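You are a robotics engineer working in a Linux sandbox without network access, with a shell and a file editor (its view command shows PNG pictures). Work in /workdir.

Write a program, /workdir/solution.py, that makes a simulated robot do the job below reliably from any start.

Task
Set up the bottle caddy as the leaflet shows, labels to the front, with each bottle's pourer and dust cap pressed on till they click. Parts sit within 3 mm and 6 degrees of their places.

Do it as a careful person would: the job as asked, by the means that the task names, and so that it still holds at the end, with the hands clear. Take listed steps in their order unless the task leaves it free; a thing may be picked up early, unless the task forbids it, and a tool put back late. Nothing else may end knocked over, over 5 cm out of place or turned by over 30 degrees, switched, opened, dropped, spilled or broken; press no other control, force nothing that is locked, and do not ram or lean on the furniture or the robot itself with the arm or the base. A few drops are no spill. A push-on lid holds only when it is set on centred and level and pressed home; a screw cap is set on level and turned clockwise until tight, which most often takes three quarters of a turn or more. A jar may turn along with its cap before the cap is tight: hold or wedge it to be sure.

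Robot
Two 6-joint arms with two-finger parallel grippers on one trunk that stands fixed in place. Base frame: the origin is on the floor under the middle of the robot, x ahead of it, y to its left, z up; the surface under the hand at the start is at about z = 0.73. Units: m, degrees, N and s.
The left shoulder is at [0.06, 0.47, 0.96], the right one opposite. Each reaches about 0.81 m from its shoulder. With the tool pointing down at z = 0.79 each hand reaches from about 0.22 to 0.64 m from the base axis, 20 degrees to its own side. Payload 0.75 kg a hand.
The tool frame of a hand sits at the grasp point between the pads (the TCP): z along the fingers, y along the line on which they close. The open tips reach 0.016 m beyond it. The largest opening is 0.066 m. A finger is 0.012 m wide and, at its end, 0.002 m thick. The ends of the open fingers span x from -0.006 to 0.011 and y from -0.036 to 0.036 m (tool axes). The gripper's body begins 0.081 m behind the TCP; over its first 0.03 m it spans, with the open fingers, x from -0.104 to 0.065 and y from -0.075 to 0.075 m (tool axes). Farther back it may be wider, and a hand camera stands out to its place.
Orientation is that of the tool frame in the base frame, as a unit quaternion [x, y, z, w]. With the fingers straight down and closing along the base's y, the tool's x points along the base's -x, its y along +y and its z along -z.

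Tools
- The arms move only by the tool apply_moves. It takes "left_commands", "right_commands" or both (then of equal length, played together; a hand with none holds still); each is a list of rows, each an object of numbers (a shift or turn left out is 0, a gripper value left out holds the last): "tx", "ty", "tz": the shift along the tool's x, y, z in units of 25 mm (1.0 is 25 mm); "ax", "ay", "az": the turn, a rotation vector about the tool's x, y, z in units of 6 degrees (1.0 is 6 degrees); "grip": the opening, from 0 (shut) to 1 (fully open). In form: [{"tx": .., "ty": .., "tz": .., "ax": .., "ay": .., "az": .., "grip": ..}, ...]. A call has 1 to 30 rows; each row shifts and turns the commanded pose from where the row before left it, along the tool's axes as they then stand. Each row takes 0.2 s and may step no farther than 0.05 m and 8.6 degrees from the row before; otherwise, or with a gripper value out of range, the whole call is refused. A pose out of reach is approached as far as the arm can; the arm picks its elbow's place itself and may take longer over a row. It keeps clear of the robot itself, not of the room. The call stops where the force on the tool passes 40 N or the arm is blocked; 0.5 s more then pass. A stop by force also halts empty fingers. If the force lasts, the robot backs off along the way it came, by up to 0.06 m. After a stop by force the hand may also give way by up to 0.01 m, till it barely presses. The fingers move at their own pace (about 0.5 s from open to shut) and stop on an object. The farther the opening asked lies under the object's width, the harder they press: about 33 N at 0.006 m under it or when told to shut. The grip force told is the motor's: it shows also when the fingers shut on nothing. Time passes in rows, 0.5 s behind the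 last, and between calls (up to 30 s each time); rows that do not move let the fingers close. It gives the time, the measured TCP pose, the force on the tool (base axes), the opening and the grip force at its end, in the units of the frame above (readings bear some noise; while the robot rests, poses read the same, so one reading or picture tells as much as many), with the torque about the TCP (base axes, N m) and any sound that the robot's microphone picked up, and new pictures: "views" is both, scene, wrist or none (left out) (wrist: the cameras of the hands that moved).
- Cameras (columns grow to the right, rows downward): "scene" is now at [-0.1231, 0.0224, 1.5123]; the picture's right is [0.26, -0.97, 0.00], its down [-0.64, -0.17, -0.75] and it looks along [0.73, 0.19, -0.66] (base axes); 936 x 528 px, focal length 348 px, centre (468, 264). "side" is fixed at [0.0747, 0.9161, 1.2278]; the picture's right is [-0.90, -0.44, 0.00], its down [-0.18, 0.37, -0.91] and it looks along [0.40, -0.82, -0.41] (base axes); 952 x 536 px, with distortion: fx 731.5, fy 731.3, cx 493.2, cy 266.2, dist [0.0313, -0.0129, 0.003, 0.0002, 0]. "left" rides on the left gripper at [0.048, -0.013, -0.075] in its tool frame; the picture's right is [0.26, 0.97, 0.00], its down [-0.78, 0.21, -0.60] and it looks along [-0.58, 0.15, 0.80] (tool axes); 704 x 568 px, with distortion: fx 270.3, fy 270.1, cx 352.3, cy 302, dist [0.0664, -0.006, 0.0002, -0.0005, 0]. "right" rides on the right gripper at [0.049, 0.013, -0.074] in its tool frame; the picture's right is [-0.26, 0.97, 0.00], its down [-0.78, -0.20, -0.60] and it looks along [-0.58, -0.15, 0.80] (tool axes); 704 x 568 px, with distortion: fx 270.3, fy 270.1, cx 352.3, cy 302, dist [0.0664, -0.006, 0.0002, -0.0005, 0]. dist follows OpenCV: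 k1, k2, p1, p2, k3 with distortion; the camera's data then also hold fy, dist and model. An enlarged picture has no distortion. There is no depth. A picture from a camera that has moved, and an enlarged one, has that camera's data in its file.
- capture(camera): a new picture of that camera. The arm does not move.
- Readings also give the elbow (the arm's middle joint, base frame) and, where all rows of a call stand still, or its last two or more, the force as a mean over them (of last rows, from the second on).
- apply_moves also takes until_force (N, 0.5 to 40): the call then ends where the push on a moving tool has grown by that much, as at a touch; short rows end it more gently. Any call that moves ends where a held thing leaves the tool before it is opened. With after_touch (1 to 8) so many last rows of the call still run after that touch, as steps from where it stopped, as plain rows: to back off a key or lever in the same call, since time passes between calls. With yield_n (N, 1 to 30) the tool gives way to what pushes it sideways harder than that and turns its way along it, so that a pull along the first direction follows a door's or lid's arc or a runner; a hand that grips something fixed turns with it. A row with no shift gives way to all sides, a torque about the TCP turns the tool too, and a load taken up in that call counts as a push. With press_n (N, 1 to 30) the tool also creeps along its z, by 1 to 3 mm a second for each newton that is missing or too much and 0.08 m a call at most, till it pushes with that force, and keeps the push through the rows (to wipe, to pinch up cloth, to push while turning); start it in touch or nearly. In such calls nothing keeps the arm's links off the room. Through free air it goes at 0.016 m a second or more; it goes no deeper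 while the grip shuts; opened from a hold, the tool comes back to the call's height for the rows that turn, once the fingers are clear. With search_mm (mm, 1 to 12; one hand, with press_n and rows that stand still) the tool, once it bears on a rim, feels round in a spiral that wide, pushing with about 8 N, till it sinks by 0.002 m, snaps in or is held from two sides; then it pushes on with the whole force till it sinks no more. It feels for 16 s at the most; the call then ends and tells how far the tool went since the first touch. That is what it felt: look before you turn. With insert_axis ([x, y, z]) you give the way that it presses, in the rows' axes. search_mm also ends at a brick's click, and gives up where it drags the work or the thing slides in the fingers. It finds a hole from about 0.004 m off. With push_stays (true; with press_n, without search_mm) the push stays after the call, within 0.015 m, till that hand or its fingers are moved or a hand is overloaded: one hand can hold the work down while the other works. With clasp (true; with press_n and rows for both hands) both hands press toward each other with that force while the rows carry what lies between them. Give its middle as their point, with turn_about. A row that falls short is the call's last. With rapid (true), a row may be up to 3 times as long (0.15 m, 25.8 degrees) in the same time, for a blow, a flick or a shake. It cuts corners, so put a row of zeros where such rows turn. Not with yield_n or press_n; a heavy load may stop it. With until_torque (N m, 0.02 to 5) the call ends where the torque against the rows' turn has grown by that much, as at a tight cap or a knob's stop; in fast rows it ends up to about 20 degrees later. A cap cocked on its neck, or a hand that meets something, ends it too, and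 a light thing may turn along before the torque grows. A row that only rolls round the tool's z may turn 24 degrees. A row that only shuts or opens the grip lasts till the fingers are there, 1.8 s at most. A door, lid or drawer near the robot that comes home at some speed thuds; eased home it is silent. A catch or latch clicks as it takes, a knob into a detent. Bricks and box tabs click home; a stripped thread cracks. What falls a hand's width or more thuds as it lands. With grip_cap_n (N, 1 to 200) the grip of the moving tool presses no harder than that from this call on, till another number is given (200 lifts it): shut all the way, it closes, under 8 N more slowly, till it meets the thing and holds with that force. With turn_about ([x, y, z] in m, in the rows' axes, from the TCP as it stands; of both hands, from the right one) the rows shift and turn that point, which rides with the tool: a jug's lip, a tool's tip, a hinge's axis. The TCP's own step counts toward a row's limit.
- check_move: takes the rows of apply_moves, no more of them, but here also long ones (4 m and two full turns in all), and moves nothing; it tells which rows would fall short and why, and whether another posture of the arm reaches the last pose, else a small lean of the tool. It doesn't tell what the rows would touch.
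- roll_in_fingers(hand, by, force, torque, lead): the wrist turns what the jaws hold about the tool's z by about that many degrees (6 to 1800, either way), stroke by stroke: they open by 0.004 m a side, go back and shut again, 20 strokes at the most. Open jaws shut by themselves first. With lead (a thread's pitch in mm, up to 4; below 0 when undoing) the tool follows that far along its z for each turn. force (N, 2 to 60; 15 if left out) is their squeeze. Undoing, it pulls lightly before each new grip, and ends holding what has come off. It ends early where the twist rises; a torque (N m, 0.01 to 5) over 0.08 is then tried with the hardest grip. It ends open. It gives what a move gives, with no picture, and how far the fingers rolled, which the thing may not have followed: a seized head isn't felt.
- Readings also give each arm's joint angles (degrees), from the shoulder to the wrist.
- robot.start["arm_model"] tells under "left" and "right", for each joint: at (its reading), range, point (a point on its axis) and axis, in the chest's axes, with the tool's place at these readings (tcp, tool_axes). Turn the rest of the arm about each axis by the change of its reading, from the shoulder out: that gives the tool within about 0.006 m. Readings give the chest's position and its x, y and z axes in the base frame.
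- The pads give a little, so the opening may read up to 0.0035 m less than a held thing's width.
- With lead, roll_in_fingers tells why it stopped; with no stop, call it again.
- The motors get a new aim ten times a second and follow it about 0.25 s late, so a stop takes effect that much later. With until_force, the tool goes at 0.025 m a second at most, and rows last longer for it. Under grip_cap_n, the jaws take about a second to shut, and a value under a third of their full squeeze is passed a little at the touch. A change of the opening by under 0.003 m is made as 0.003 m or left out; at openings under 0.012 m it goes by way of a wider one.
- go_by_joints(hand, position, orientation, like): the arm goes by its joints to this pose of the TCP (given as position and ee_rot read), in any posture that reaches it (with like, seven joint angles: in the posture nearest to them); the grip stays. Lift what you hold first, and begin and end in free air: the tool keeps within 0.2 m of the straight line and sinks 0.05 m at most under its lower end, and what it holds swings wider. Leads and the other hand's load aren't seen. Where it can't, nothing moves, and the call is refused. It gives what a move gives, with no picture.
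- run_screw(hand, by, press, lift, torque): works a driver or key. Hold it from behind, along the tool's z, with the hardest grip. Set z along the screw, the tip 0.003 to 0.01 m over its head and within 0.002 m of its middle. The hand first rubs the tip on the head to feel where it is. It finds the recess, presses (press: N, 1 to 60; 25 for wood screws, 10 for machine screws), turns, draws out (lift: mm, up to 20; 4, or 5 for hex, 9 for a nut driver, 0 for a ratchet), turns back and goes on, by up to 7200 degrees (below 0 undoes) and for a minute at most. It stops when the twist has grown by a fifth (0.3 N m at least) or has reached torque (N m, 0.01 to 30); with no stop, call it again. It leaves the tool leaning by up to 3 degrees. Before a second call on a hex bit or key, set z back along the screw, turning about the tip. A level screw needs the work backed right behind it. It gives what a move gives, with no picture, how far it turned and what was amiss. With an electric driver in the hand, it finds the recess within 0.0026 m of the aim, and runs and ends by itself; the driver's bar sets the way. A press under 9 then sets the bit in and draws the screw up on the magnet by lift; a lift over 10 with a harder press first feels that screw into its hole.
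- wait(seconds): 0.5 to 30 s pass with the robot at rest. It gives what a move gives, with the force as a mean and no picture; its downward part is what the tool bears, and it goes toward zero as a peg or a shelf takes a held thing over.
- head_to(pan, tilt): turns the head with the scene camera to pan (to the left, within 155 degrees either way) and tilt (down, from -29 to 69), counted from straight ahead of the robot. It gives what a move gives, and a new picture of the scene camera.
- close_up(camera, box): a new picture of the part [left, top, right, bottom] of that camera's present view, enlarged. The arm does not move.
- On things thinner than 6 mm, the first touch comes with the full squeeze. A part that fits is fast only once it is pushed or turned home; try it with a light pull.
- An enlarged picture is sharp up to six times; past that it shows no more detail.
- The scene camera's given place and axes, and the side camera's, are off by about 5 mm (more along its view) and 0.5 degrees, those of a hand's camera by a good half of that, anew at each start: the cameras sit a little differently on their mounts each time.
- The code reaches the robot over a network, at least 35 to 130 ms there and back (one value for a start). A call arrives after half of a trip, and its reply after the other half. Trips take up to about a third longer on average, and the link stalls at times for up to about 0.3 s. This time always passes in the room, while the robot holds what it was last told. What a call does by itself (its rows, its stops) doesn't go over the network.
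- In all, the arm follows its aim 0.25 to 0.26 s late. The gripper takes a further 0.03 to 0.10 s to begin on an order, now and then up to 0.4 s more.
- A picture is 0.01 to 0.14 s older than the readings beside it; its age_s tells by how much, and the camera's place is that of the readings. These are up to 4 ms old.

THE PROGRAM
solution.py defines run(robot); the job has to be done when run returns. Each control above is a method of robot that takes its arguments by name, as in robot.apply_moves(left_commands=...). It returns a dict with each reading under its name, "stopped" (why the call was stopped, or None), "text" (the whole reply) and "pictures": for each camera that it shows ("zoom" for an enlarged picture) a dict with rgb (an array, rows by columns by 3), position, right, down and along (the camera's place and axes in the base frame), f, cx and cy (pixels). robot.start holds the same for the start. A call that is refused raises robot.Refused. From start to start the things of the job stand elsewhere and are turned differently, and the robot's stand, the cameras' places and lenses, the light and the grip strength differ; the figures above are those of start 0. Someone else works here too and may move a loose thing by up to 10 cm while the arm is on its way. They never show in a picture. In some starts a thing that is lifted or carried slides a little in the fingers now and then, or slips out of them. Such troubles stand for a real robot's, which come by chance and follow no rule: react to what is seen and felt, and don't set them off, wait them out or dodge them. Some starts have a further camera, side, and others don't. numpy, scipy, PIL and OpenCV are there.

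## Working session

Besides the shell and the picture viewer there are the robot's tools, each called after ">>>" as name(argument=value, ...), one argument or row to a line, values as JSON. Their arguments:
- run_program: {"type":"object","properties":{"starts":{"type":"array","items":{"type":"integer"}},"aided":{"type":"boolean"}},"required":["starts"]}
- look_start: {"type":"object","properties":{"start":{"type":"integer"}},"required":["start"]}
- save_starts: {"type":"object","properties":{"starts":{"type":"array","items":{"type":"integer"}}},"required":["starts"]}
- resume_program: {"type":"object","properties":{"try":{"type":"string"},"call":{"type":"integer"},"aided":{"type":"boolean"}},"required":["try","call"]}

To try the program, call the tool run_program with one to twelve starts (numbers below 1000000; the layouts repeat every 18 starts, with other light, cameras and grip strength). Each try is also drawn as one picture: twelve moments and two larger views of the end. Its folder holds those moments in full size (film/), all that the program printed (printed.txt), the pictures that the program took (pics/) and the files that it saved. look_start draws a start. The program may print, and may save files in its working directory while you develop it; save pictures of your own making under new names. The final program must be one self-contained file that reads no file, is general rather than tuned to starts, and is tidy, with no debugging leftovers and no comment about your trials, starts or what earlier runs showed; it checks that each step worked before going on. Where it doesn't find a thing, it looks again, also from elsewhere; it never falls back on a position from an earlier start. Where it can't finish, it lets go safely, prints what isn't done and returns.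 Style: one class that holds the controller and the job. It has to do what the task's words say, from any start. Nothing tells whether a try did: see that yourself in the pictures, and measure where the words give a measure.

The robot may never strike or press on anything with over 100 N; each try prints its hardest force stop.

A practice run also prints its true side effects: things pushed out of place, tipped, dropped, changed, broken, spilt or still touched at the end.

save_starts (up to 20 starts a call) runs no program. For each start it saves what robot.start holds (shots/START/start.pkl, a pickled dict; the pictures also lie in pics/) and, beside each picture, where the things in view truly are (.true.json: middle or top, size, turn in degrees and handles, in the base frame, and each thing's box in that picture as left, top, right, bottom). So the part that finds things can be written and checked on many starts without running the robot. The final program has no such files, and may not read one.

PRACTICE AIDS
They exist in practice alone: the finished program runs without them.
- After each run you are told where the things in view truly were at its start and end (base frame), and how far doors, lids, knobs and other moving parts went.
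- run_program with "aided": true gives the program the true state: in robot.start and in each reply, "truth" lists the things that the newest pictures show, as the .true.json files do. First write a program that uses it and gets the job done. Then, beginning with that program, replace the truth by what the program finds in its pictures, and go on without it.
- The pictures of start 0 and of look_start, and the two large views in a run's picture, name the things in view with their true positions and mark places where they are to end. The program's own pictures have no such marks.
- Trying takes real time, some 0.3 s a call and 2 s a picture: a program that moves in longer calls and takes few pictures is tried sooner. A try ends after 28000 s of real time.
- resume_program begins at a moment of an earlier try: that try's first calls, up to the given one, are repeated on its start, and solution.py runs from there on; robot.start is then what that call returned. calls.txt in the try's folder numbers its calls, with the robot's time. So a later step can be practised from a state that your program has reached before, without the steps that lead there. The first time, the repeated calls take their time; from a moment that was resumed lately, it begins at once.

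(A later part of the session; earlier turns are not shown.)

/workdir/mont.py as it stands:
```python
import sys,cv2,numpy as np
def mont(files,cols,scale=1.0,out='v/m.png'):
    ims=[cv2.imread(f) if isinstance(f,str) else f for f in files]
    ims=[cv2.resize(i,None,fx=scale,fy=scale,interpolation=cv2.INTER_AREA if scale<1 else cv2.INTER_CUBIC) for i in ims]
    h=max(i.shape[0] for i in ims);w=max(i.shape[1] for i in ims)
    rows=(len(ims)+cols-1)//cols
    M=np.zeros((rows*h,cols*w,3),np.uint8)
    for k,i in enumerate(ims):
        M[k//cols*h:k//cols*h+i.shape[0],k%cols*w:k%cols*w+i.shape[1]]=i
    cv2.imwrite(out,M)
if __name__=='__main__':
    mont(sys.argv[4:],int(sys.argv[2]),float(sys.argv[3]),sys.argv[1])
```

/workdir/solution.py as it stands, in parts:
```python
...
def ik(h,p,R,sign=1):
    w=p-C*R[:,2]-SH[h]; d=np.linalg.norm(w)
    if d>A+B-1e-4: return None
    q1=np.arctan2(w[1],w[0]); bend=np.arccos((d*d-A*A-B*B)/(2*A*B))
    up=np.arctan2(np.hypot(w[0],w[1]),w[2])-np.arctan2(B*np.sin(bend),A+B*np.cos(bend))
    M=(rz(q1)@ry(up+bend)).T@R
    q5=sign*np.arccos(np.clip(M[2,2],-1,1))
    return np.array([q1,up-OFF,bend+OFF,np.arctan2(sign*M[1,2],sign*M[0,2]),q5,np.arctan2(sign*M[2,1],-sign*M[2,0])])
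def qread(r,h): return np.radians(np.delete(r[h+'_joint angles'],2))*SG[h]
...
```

>>> run_program(
  starts=[5,23],
)

```text
start 5: the program ran to its end; ended at 265 s after 334 calls; force stops 0; side effects: none; picture: runs/004_start5/film.png
truly, at the start (base frame, m): bottle caddy middle [0.474, 0.031, 0.748], turned -87.0 degrees; square vermouth bottle middle [0.517, 0.391, 0.794], turned 115.0 degrees; square red bitter bottle middle [0.429, 0.237, 0.794], turned 104.0 degrees; square pimento dram bottle middle [0.545, 0.248, 0.794], turned -125.0 degrees; large thimble measure middle [0.429, 0.319, 0.75], turned 34.0 degrees; small thimble measure middle [0.584, 0.016, 0.745], turned 37.0 degrees; green pourer middle [0.492, -0.198, 0.774], turned -82.0 degrees; green dust cap middle [0.683, -0.255, 0.742], turned -118.0 degrees; red pourer middle [0.552, -0.189, 0.774], turned -82.0 degrees; red dust cap middle [0.384, -0.129, 0.742], turned -83.0 degrees; yellow pourer middle [0.433, -0.206, 0.774], turned -82.0 degrees; yellow dust cap middle [0.633, -0.271, 0.742], turned -98.0 degrees; pourer holder middle [0.492, -0.198, 0.742], turned -82.0 degrees; kumquat middle [0.395, 0.52, 0.751], turned -90.0 degrees
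truly, at the end (base frame, m): bottle caddy middle [0.474, 0.031, 0.748], turned -87.0 degrees; square vermouth bottle middle [0.517, 0.391, 0.794], turned 115.0 degrees; square red bitter bottle middle [0.429, 0.237, 0.794], turned 104.0 degrees; square pimento dram bottle middle [0.545, 0.248, 0.794], turned -125.0 degrees; large thimble measure middle [0.429, 0.319, 0.75], turned 34.0 degrees; small thimble measure middle [0.584, 0.016, 0.745], turned 37.0 degrees; green pourer middle [0.492, -0.198, 0.774], turned -82.0 degrees; green dust cap middle [0.683, -0.255, 0.742], turned -118.0 degrees; red pourer middle [0.552, -0.189, 0.774], turned -82.0 degrees; red dust cap middle [0.384, -0.129, 0.742], turned -83.0 degrees; yellow pourer middle [0.433, -0.206, 0.774], turned -82.0 degrees; yellow dust cap middle [0.633, -0.271, 0.742], turned -98.0 degrees; kumquat middle [0.395, 0.52, 0.751], turned -90.0 degrees; cherry pick middle [0.395, 0.589, 0.753], turned -90.0 degrees; garnish rest middle [0.395, 0.565, 0.743], turned -90.0 degrees; green mailer left inner wall middle [0.255, -0.673, 0.731], turned to 0.0 degrees (shut 90.0, open 0.0)
truly, parts that move: green mailer left inner wall turns from 90 (shut) to 0 (open) degrees: 0 at the start, 0 to 0 on the way, 0 at the end; green mailer left wall top turns from 90 (shut) to 0 (open) degrees: 0 at the start, 0 to 0 on the way, 0 at the end; green mailer left outer wall turns from 90 (shut) to 0 (open) degrees: -0 at the start, -0 to -0 on the way, -0 at the end
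.1, -0.4]
right 209.1 [ 45.8  33.2  69.   18.5  57.6 -44.3] [-0.1  1.   0.3 -0.3  0.1  0.3] [ -0.2  -3.6 -13. ] [-9.7, -10.8, -1.9]
right 211.5 [ 50.5  37.9  58.4  -0.2  75.8 -11.9] [-0.1  0.7  0.3  0.1  0.2 -0.1] [-0.8 -2.6 -8.2] [-12.7, -15.4, -2.5]
right 214.4 [ 58.2  31.8  64.8 -24.5  63.8  54.2] [-0.2  2.9 -0.2  0.4  0.4 -0.4] [ -0.1  -1.4 -28. ] [12.3, 19.3, 1.0]
right 218.8 [  40.6   26.1   80.2   18.1   44.  -131.5] [ 0.1  2.5  0.1 -0.   0.1 -0.1] [ -2.7  -0.7 -26.4] [14.1, 12.3, -1.0]
right 221.9 [ 40.2  44.9  44.   10.5  77.8 -38.7] [ 0.2  0.5  0.6 -0.1  0.  -0.3] [-3.   0.1 -8.8] [-20.0, -15.2, -4.6]
right 224.4 [ 59.1  46.4  38.2 -13.7  79.8 -11.3] [-0.2  0.6  0.4  0.2  0.1 -0.2] [-0.4 -1.6 -9.4] [-10.7, -19.1, -4.1]
right 0 2 [ -3.6  -3.2 -30.1] [-2.8, -2.1, -5.5]
right 0 2 [ -4.2  -2.3 -27.3] [-5.4, -5.2, -6.0]
right 0 2 [ -4.   -2.7 -24.8] [-4.3, -3.4, -4.6]
right 0 2 [ -3.6  -2.  -19.4] [-9.0, -10.2, -4.3]
right 0 -2 [ -2.   -2.8 -21.3] [6.1, 7.8, -0.4]
right 0 -2 [ -1.2  -3.5 -24. ] [13.5, 16.1, 1.2]
right 0 -2 [ -1.1  -3.8 -27.3] [15.3, 17.8, 0.7]
right 0 -2 [ -1.7  -3.4 -29.7] [16.5, 20.3, -1.1]
right 0 -2 [ -2.2  -3.6 -31.4] [17.3, 20.5, -0.5]
right 0 -2 [ -1.6  -3.6 -30.7] [13.6, 16.7, -1.3]
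right 0 2 [ -3.9  -3.2 -30.4] [-2.0, -2.4, -5.7]
right 0 2 [ -3.9  -2.  -27.3] [-4.4, -4.7, -6.2]
right 1 2 [ -3.1  -3.1 -24.2] [-5.8, -7.5, -5.6]
right 1 2 [ -1.9  -3.4 -19.4] [-7.5, -12.4, -3.4]
right 1 2 [ -1.5  -2.8 -14.3] [-10.8, -15.3, -3.4]
right 1 2 [-0.6 -2.8 -9.8] [-13.7, -18.4, -2.4]
right 1 -2 [ -1.2  -1.5 -10.8] [5.2, 6.0, 4.0]
right 1 -2 [ -1.9  -0.4 -14.5] [6.7, 9.6, 3.9]
right 1 -2 [ -2.7  -1.1 -19.7] [9.7, 13.0, 2.0]
right 1 -2 [ -2.4  -2.2 -24.7] [12.4, 16.7, 1.9]
right 1 -2 [ -3.5  -2.1 -28.8] [14.7, 19.6, -0.8]
right 1 -2 [ -3.5  -1.8 -30.9] [15.9, 20.7, -0.5]
right 1 2 [ -3.6  -3.8 -30.9] [3.9, 5.6, -3.4]
right 1 2 [ -1.6  -3.4 -25.1] [-5.7, -7.2, -4.4]
right 2 2 [ -2.   -3.9 -27. ] [-4.8, -6.5, -4.3]
right 2 2 [ -1.2  -3.1 -25.7] [-0.4, -1.3, -4.3]
right 2 2 [ -1.7  -3.6 -27.1] [-4.2, -6.2, -6.4]
right 2 2 [ -1.5  -3.4 -27.2] [-4.3, -6.1, -6.0]
right 2 -2 [ -1.5  -3.4 -25.2] [6.5, 8.0, -1.5]
right 2 -2 [ -0.9  -2.9 -23.5] [12.0, 15.4, 1.5]
right 2 -2 [ -1.5  -3.5 -24.8] [12.0, 15.4, 1.0]
right 2 -2 [ -1.1  -2.7 -22.7] [11.3, 12.8, 2.6]
right 2 -2 [ -1.5  -3.4 -22.8] [11.0, 13.1, 1.5]
right 2 -2 [ -1.1  -2.7 -20.7] [10.9, 13.0, 1.4]
right 2 2 [ -1.3  -2.9 -23.2] [7.0, 8.2, -0.4]
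right 2 2 [ -1.5  -3.1 -24.6] [-3.4, -4.0, -5.0]

start 23: the program ran to its end; ended at 282 s after 334 calls; force stops 0; side effects: none; picture: runs/004_start23/film.png
truly, at the start (base frame, m): bottle caddy middle [0.474, 0.031, 0.748], turned -87.0 degrees; square vermouth bottle middle [0.516, 0.391, 0.794], turned 115.0 degrees; square red bitter bottle middle [0.429, 0.238, 0.794], turned 104.0 degrees; square pimento dram bottle middle [0.545, 0.249, 0.794], turned -125.0 degrees; large thimble measure middle [0.429, 0.319, 0.75], turned 34.0 degrees; small thimble measure middle [0.584, 0.016, 0.745], turned 38.0 degrees; green pourer middle [0.492, -0.197, 0.774], turned -82.0 degrees; green dust cap middle [0.683, -0.255, 0.742], turned -118.0 degrees; red pourer middle [0.552, -0.189, 0.774], turned -82.0 degrees; red dust cap middle [0.384, -0.129, 0.742], turned -83.0 degrees; yellow pourer middle [0.433, -0.206, 0.774], turned -82.0 degrees; yellow dust cap middle [0.633, -0.271, 0.742], turned -98.0 degrees; pourer holder middle [0.492, -0.197, 0.742], turned -82.0 degrees; kumquat middle [0.395, 0.52, 0.751], turned -90.0 degrees
truly, at the end (base frame, m): bottle caddy middle [0.474, 0.031, 0.748], turned -87.0 degrees; square vermouth bottle middle [0.516, 0.391, 0.794], turned 115.0 degrees; square red bitter bottle middle [0.429, 0.238, 0.794], turned 104.0 degrees; square pimento dram bottle middle [0.545, 0.249, 0.794], turned -125.0 degrees; large thimble measure middle [0.429, 0.319, 0.75], turned 34.0 degrees; small thimble measure middle [0.584, 0.016, 0.745], turned 38.0 degrees; green pourer middle [0.492, -0.197, 0.774], turned -82.0 degrees; green dust cap middle [0.683, -0.255, 0.742], turned -118.0 degrees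; red pourer middle [0.552, -0.189, 0.774], turned -82.0 degrees; red dust cap middle [0.384, -0.129, 0.742], turned -83.0 degrees; yellow pourer middle [0.433, -0.206, 0.774], turned -82.0 degrees; yellow dust cap middle [0.633, -0.271, 0.742], turned -98.0 degrees; kumquat middle [0.395, 0.52, 0.751], turned -90.0 degrees; cherry pick middle [0.395, 0.589, 0.753], turned -90.0 degrees; garnish rest middle [0.395, 0.565, 0.743], turned -90.0 degrees; green mailer left inner wall middle [0.255, -0.673, 0.731], turned to 0.0 degrees (shut 90.0, open 0.0)
truly, parts that move: green mailer left inner wall turns from 90 (shut) to 0 (open) degrees: 0 at the start, 0 to 0 on the way, 0 at the end; green mailer left wall top turns from 90 (shut) to 0 (open) degrees: 0 at the start, 0 to 0 on the way, 0 at the end; green mailer left outer wall turns from 90 (shut) to 0 (open) degrees: -0 at the start, -0 to -0 on the way, -0 at the end
] [14.5, 14.6, -1.0]
right 221.2 [ 45.8  33.2  69.   18.5  57.6 -44.3] [-0.1  0.9  0.4 -0.2  0.1  0.2] [ -1.2  -3.  -12.4] [-10.2, -10.9, -2.5]
right 223.9 [ 50.5  37.9  58.4  -0.2  75.8 -11.9] [-0.2  0.5  0.6  0.2 -0.2 -0.5] [-0.3 -2.5 -7.6] [-4.2, -6.5, 1.0]
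right 227.0 [ 58.2  31.8  64.8 -24.5  63.8  54.2] [-0.1  2.8 -0.1  0.2  0.2  0.1] [  0.   -0.9 -27.4] [8.8, 14.6, -1.3]
right 231.5 [  40.6   26.1   80.2   18.1   44.  -131.5] [ 0.1  2.5  0.1 -0.1 -0.   0.2] [ -2.6  -0.5 -26.5] [9.1, 8.2, -3.0]
right 234.8 [ 40.2  44.9  44.   10.5  77.8 -38.7] [ 0.2  0.6  0.4 -0.1  0.2 -0.4] [-2.8 -0.1 -9. ] [-19.0, -15.3, -4.6]
right 237.4 [ 59.1  46.4  38.2 -13.7  79.8 -11.3] [-0.2  0.8  0.1  0.4  0.3 -0.4] [ -0.4  -2.1 -10. ] [-0.3, -3.6, 2.8]
right 0 2 [ -4.2  -3.  -30.6] [0.3, 1.1, -6.0]
right 0 2 [ -3.5  -2.5 -26.6] [-5.8, -5.5, -5.2]
right 0 2 [ -3.3  -2.1 -23.2] [-7.8, -6.7, -4.2]
right 0 2 [ -2.7  -2.4 -20.5] [-9.6, -9.9, -4.7]
right 0 -2 [ -0.7  -2.4 -20.5] [3.8, 5.1, 0.0]
right 0 -2 [  0.9  -2.5 -21. ] [11.5, 12.8, 1.6]
right 0 -2 [ -0.8  -3.6 -27.1] [15.6, 16.4, 1.1]
right 0 -2 [ -1.   -3.4 -30.2] [7.8, 8.7, -2.9]
right 0 -2 [ -0.7  -3.2 -31.7] [17.0, 18.6, -0.4]
right 0 -2 [ -1.2  -3.1 -31.2] [17.2, 20.4, -1.1]
right 0 2 [ -3.3  -3.  -31.3] [9.0, 11.0, -2.9]
right 0 2 [ -3.3  -1.4 -26.5] [-5.3, -5.3, -5.6]
right 1 2 [ -2.7  -2.5 -23.7] [-5.7, -7.6, -5.4]
right 1 2 [ -1.7  -3.5 -20.7] [-7.7, -10.0, -4.8]
right 1 2 [ -1.   -2.5 -15.1] [-11.4, -14.5, -4.5]
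right 1 2 [ -1.2  -2.7 -11.5] [-13.0, -17.3, -3.1]
right 1 -2 [ -1.9  -1.5 -13.1] [6.7, 8.5, 4.6]
right 1 -2 [ -2.8  -1.6 -18.3] [7.2, 11.0, 1.1]
right 1 -2 [ -2.3  -1.5 -21. ] [10.1, 10.8, 0.7]
right 1 -2 [ -3.   -1.6 -26. ] [12.8, 17.5, 1.6]
right 1 -2 [ -3.3  -2.4 -30.8] [16.1, 20.7, 0.2]
right 1 -2 [ -3.3  -2.  -31.2] [14.8, 21.4, -0.4]
right 1 2 [ -3.3  -4.  -31.2] [4.1, 7.0, -2.9]
right 1 2 [ -1.6  -3.7 -26.3] [-3.7, -4.8, -4.8]
right 2 2 [ -2.3  -3.9 -27.1] [-3.7, -5.2, -5.7]
right 2 2 [ -1.5  -3.2 -26.2] [-0.6, -3.7, -4.3]
right 2 2 [ -1.7  -3.5 -28. ] [-3.5, -4.5, -7.0]
right 2 2 [ -1.9  -3.5 -28.8] [1.1, -0.1, -4.3]
right 2 -2 [ -1.9  -3.5 -26.8] [7.3, 8.5, -2.1]
right 2 -2 [ -1.8  -3.5 -24.8] [4.6, 5.3, -1.0]
right 2 -2 [ -1.3  -2.9 -23.2] [9.3, 10.2, 1.1]
right 2 -2 [ -0.9  -2.4 -21. ] [10.0, 12.1, 1.9]
right 2 -2 [ -0.7  -2.2 -20.1] [10.5, 12.7, 2.1]
right 2 -2 [ -0.4  -1.7 -18.6] [9.7, 12.4, 2.7]
right 2 2 [ -1.1  -2.7 -22.6] [4.1, 5.8, -0.9]
right 2 2 [ -1.5  -3.1 -24.7] [-1.7, -0.5, -4.1]
```

```bash
cd /workdir; ls runs/004_start5; head -48 runs/004_start5/printed.txt | tail -38 | cut -c1-400; python3 - <<'E'
from solution import *
L=pickle.load(open('runs/004_start5/log.pkl','rb'))
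np.set_printoptions(suppress=True,linewidth=200)
for e in L:
    if e['tag']=='step' and e['h']=='right':
        h=e['h'];qc=np.degrees(ik(h,*e['cmd']));q=np.degrees(qread(e['r'],h))
        print(np.round(qc,1),np.round(q,1),np.round(q-qc,1))
E
```

```text
calls.txt
film
film.png
log.pkl
pics
printed.txt
solution.py
chest position: [-0.0001, -0.0001, 0.9599]
chest axes: [[1.0, 0.0001, 0.0], [-0.0001, 1.0, 0.0], [0.0, 0.0, 1.0]]
head pan, tilt: [-5.4, 55.0] 1.6
 0.0, 114.5, 0.1, 87.6, 0.0]
left_elbow: [0.0059, 0.4702, 1.2609]
right_position: [0.3015, -0.4682, 1.0452]
right_ee_rot: [-0.001, 1.0, 0.0, -0.012]
right_force: [9.3, 0.0, 5.2]
right_moment: [0.11, 0.35, -0.04]
right_finger_gap: 0.0661
right_grasp_force: 0.0
right_joint angles: [0.4, -21.2, 0.0, 114.3, 0.0, 88.4, 0.3]
right_elbow: [0.0072, -0.47, 1.2609]
chest position: [-0.0001, -0.0001, 0.9599]
chest axes: [[1.0, -0.0001, 0.0], [0.0001, 1.0, 0.0], [0.0, 0.0, 1.0]]
head pan, tilt: [-5.4, 55.0] 3.4
every row is in reach
left hand would fall short: row 1 (row 1: the arm is stretched; short by 0.458 m and 0.0 degrees; no clear posture reaches the last pose from here)
left 7.9 [-61.6  28.9  74.3  19.6  67.9 -67.6] [ 0.2  0.5  0.4 -0.3  0.4  0. ] [-1.3  3.8 -7.5] [-5.6, 10.9, 1.3]
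left 11.7 [-40.2  22.8  83.8 -16.6  58.9  74.8] [-0.1  2.6 -0.2  0.3  0.5 -0.2] [ -2.5   0.8 -21.6] [13.7, -12.6, -0.4]
left 14.9 [-49.   35.3  57.6   0.9  84.3 -18. ] [ 0.2  0.5  0.6 -0.1 -0.1  0.5] [-0.7  2.2 -7.8] [-14.3, 16.8, -5.1]
left 17.8 [-54.   22.2  86.2  14.8  56.1 -85.1] [ 0.2  2.4 -0.  -0.2  0.3  0.2] [ -0.7   2.9 -21.2] [10.2, -13.0, -0.7]
left 20.6 [-60.   11.2 111.1  60.3  36.5 -88.5] [ 0.2  2.2 -0.2 -0.5  0.3  0.2] [  0.6   2.2 -17.5] [7.1, -12.2, -3.2]
left 24.0 [-41.   43.4  43.5  -0.6  90.2   5.1] [-0.2  0.4  0.8  0.3 -0.3 -0.3] [-2.2  0.2 -8.5] [-20.7, 17.6, -6.3]
left 27.0 [-24.7  26.4  82.3 -41.8  59.2  82.4] [-0.3  2.6 -0.2  0.6  0.3 -0.6] [ -2.2  -0.4 -23.2] [16.8, -7.8, -0.5]
left 31.5 [ -45.7   20.3   86.2    8.    46.4 -110.1] [ 0.2  2.5 -0.  -0.3  0.2  0.3] [ -0.1   2.1 -23.1] [14.3, -12.4, -0.5]
left 34.8 [-48.1  43.9  48.2   0.9  81.3  -8.2] [ 0.2  0.5  0.8 -0.  -0.3  0. ] [-0.1  3.2 -8.4] [-16.8, 19.6, -4.6]
left 37.5 [-38.2  19.7  86.3 -17.9  51.8  20. ] [-0.2  2.6 -0.3  0.5  0.4 -0.3] [ -1.6  -0.2 -22.2] [13.2, -11.7, -1.2]
left 40.3 [-29.9  23.2  86.5 -42.2  55.8  79.9] [-0.2  0.4 -0.2  0.5 -0.1 -0.1] [-0.  -0.6 -3.5] [1.6, -2.9, 4.2]
left 44.4 [-59.9  30.5  67.3  26.   62.5 -84.8] [ 0.3  0.6  0.4 -0.5  0.3  0.4] [-0.4  3.1 -9.1] [-4.4, 6.4, 0.9]
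left 47.5 [-42.6  45.5  44.5  -0.2  88.1   4.7] [-0.3  0.4  0.9  0.4 -0.3 -0.3] [-2.9  0.1 -8.3] [-20.3, 17.8, -5.2]
left 50.4 [-51.   19.4  86.5   7.5  56.8 -46.3] [ 0.2  2.4 -0.2 -0.1  0.4  0.4] [  0.    2.3 -20.9] [12.2, -13.5, -0.6]
left 52.9 [-47.7  37.4  57.4  10.5  69.9 -35. ] [-0.1  0.6  0.5 -0.2 -0.  -0.1] [-2.6  1.2 -9.3] [-15.2, 16.8, -3.9]
left 55.7 [-43.8  13.6  97.3   4.1  36.3 -22.5] [-0.2  2.4 -0.2 -0.   0.6 -0.1] [ -1.8  -0.1 -20.9] [10.2, -11.6, -0.4]
left 58.5 [-45.3  37.1  57.9   5.1  71.1 -20.1] [ 0.1  0.4  0.7 -0.1 -0.1 -0.1] [-1.3  2.6 -8.7] [-15.0, 16.4, -3.2]
left 61.3 [-48.2  25.9  75.8   7.4  71.9  43.6] [ 0.2  2.6 -0.1 -0.1 -0.3 -0.2] [  1.    0.7 -21.7] [12.6, -13.8, -1.7]
left 64.3 [-45.9  48.6  36.9   0.3  93.9 -33.1] [-0.1  0.6  0.6 -0.  -0.1  0.1] [-2.7  0.3 -8.5] [-20.5, 20.1, -5.6]
left 67.5 [-35.5  36.6  64.4 -16.7  65.1  56.9] [-0.2  2.7  0.2  0.3 -0.  -0.1] [ -3.8   1.3 -27.8] [19.3, -14.8, 0.2]
[50.9 42.4 54.  -2.2 63.7  6.5] [51.  45.1 54.2 -2.4 64.   6.3] [ 0.1  2.7  0.2 -0.2  0.3 -0.2]
[50.7 42.8 53.3 -2.2 64.   6.3] [50.9 45.1 53.8 -2.3 64.1  6.3] [ 0.2  2.3  0.5 -0.1  0.1 -0. ]
[50.6 43.1 52.7 -2.1 64.3  6.1] [50.7 45.1 53.4 -2.3 64.3  6.1] [ 0.1  2.   0.7 -0.2 -0.  -0. ]
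[50.4 43.5 52.  -2.  64.6  6. ] [50.6 45.  52.5 -2.2 64.7  5.9] [ 0.2  1.5  0.5 -0.2  0.1 -0.1]
[50.6 43.1 52.7 -2.1 64.3  6.1] [50.6 45.1 52.7 -2.2 64.7  5.9] [ 0.   2.   0.  -0.1  0.4 -0.2]
[50.7 42.8 53.3 -2.2 64.   6.3] [50.6 45.1 53.2 -2.2 64.6  5.9] [-0.1  2.3 -0.1 -0.   0.6 -0.4]
[50.9 42.4 54.  -2.2 63.7  6.5] [50.7 45.1 53.7 -2.2 64.3  6.1] [-0.2  2.7 -0.3  0.   0.6 -0.4]
[51.  42.1 54.6 -2.3 63.5  6.7] [51.  45.1 54.2 -2.3 64.1  6.3] [-0.   3.  -0.4  0.   0.6 -0.4]
[51.2 41.7 55.2 -2.4 63.2  6.9] [51.1 44.8 55.  -2.3 63.7  6.5] [-0.1  3.1 -0.2  0.1  0.5 -0.4]
[51.4 41.4 55.8 -2.4 62.9  7.1] [51.2 44.5 55.5 -2.4 63.5  6.7] [-0.2  3.1 -0.3  0.   0.6 -0.4]
[51.2 41.7 55.2 -2.4 63.2  6.9] [51.3 44.5 55.4 -2.4 63.5  6.7] [ 0.1  2.8  0.2 -0.   0.3 -0.2]
[51.  42.1 54.6 -2.3 63.5  6.7] [51.3 44.4 54.9 -2.4 63.6  6.7] [ 0.3  2.3  0.3 -0.1  0.1 -0. ]
[51.2 42.5 53.8 -2.4 63.8  6.8] [51.3 44.4 54.4 -2.4 63.8  6.7] [ 0.1  1.9  0.6 -0.  -0.  -0.1]
[51.3 42.9 53.  -2.4 64.2  7. ] [51.3 44.4 53.6 -2.4 64.3  6.7] [-0.   1.5  0.6 -0.   0.1 -0.3]
[51.4 43.4 52.2 -2.4 64.6  7.1] [51.4 44.4 52.8 -2.4 64.5  6.7] [-0.   1.   0.6  0.  -0.1 -0.4]
[51.6 43.8 51.4 -2.5 64.9  7.2] [51.4 44.5 51.8 -2.4 65.   6.8] [-0.2  0.7  0.4  0.1  0.1 -0.4]
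[51.4 43.4 52.2 -2.4 64.6  7.1] [51.4 44.5 52.  -2.4 65.   6.8] [-0.   1.1 -0.2  0.   0.4 -0.3]
[51.3 42.9 53.  -2.4 64.2  7. ] [51.4 44.5 52.6 -2.4 64.7  6.8] [ 0.1  1.6 -0.4 -0.   0.5 -0.2]
[51.2 42.5 53.8 -2.4 63.8  6.8] [51.3 44.5 53.4 -2.4 64.4  6.7] [ 0.1  2.  -0.4 -0.   0.6 -0.1]
[51.  42.1 54.6 -2.3 63.5  6.7] [51.1 44.5 54.3 -2.4 64.1  6.5] [ 0.1  2.4 -0.3 -0.1  0.6 -0.2]
[50.9 41.7 55.3 -2.3 63.1  6.6] [51.1 44.6 55.  -2.4 63.7  6.5] [ 0.2  2.9 -0.3 -0.1  0.6 -0.1]
[50.8 41.2 56.1 -2.2 62.8  6.5] [51.  44.4 55.7 -2.4 63.4  6.4] [ 0.2  3.2 -0.4 -0.2  0.6 -0.1]
[50.9 41.7 55.3 -2.3 63.1  6.6] [51.  44.3 55.7 -2.4 63.4  6.4] [ 0.1  2.6  0.4 -0.1  0.3 -0.2]
[51.  42.1 54.6 -2.3 63.5  6.7] [51.  44.3 54.8 -2.4 63.6  6.4] [-0.   2.2  0.2 -0.1  0.1 -0.3]
[51.  42.  54.3 -2.3 63.8  6.7] [51.  44.3 54.8 -2.4 63.8  6.4] [-0.   2.3  0.5 -0.1  0.  -0.3]
[51.  42.  54.  -2.3 64.1  6.7] [51.  44.3 54.2 -2.4 64.3  6.4] [-0.   2.3  0.2 -0.1  0.2 -0.3]
[51.  41.9 53.8 -2.3 64.5  6.7] [51.  44.3 54.  -2.4 64.6  6.4] [-0.   2.4  0.2 -0.1  0.1 -0.3]
[51.  41.8 53.5 -2.3 64.8  6.7] [51.  44.3 53.6 -2.4 65.   6.4] [-0.   2.5  0.1 -0.1  0.2 -0.3]
[51.  41.9 53.8 -2.3 64.5  6.7] [51.  44.3 53.6 -2.4 65.   6.4] [-0.   2.4 -0.2 -0.1  0.5 -0.3]
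[51.  42.  54.  -2.3 64.1  6.7] [51.  44.3 53.7 -2.4 64.7  6.4] [-0.   2.3 -0.3 -0.1  0.6 -0.3]
[51.  42.  54.3 -2.3 63.8  6.7] [51.  44.3 54.3 -2.4 64.2  6.4] [-0.   2.3 -0.  -0.1  0.4 -0.3]
[51.  42.1 54.6 -2.3 63.5  6.7] [51.  44.3 54.3 -2.4 63.9  6.4] [-0.   2.2 -0.3 -0.1  0.4 -0.3]
[51.  42.1 54.9 -2.3 63.1  6.7] [51.  44.3 54.7 -2.4 63.7  6.4] [-0.   2.2 -0.2 -0.1  0.6 -0.3]
[51.  42.2 55.1 -2.3 62.8  6.7] [51.  44.3 54.7 -2.4 63.4  6.4] [-0.   2.1 -0.4 -0.1  0.6 -0.3]
[51.  42.1 54.9 -2.3 63.1  6.7] [51.  44.3 54.8 -2.4 63.4  6.4] [-0.   2.2 -0.1 -0.1  0.3 -0.3]
[51.  42.1 54.6 -2.3 63.5  6.7] [51.  44.3 54.7 -2.4 63.6  6.4] [-0.   2.2  0.1 -0.1  0.1 -0.3]
```

```bash
cd /workdir; cat > u.py <<'E'
import numpy as np,cv2,json,pickle
from mont import mont
np.set_printoptions(suppress=True,linewidth=200,precision=4)
def loadpic(base):
    p={k:(np.array(v) if isinstance(v,list) else v) for k,v in json.load(open(base+'.json')).items()}
    p['rgb']=cv2.imread(base+'.png')[:,:,::-1].copy(); return p
def bgr(x): return np.ascontiguousarray(x[:,:,::-1])
E
python3 - <<'E'
from u import *
p=loadpic('runs/002_start1/pics/010_zoom')
src=np.float32([[83,292],[725,27],[836,151],[173,441]])
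S=5
dst=np.float32([[0,0],[320,0],[320,90],[0,90]])*S+50
H=cv2.getPerspectiveTransform(src,dst)
im=cv2.warpPerspective(bgr(p['rgb']),H,(1700,560),flags=cv2.INTER_CUBIC)
im=np.clip(im*2.2,0,255).astype(np.uint8)
for x in range(-160,161,10):
    cv2.line(im,((x+160)*S+50,0),((x+160)*S+50,25),(255,255,255),1); cv2.putText(im,str(x),((x+160)*S+35,40),0,.4,(255,255,255))
    for y in range(-40,41,10): cv2.circle(im,((x+160)*S+50,(45-y)*S+50),1,(0,255,0),-1)
L=pickle.load(open('runs/004_start5/log.pkl','rb'))
cv2.imwrite('v/a.png',im)
mont([bgr(e['pic']['rgb']) for e in L[2:8]],3,.8,'v/b.png')
E
```

```text
(no output)
```

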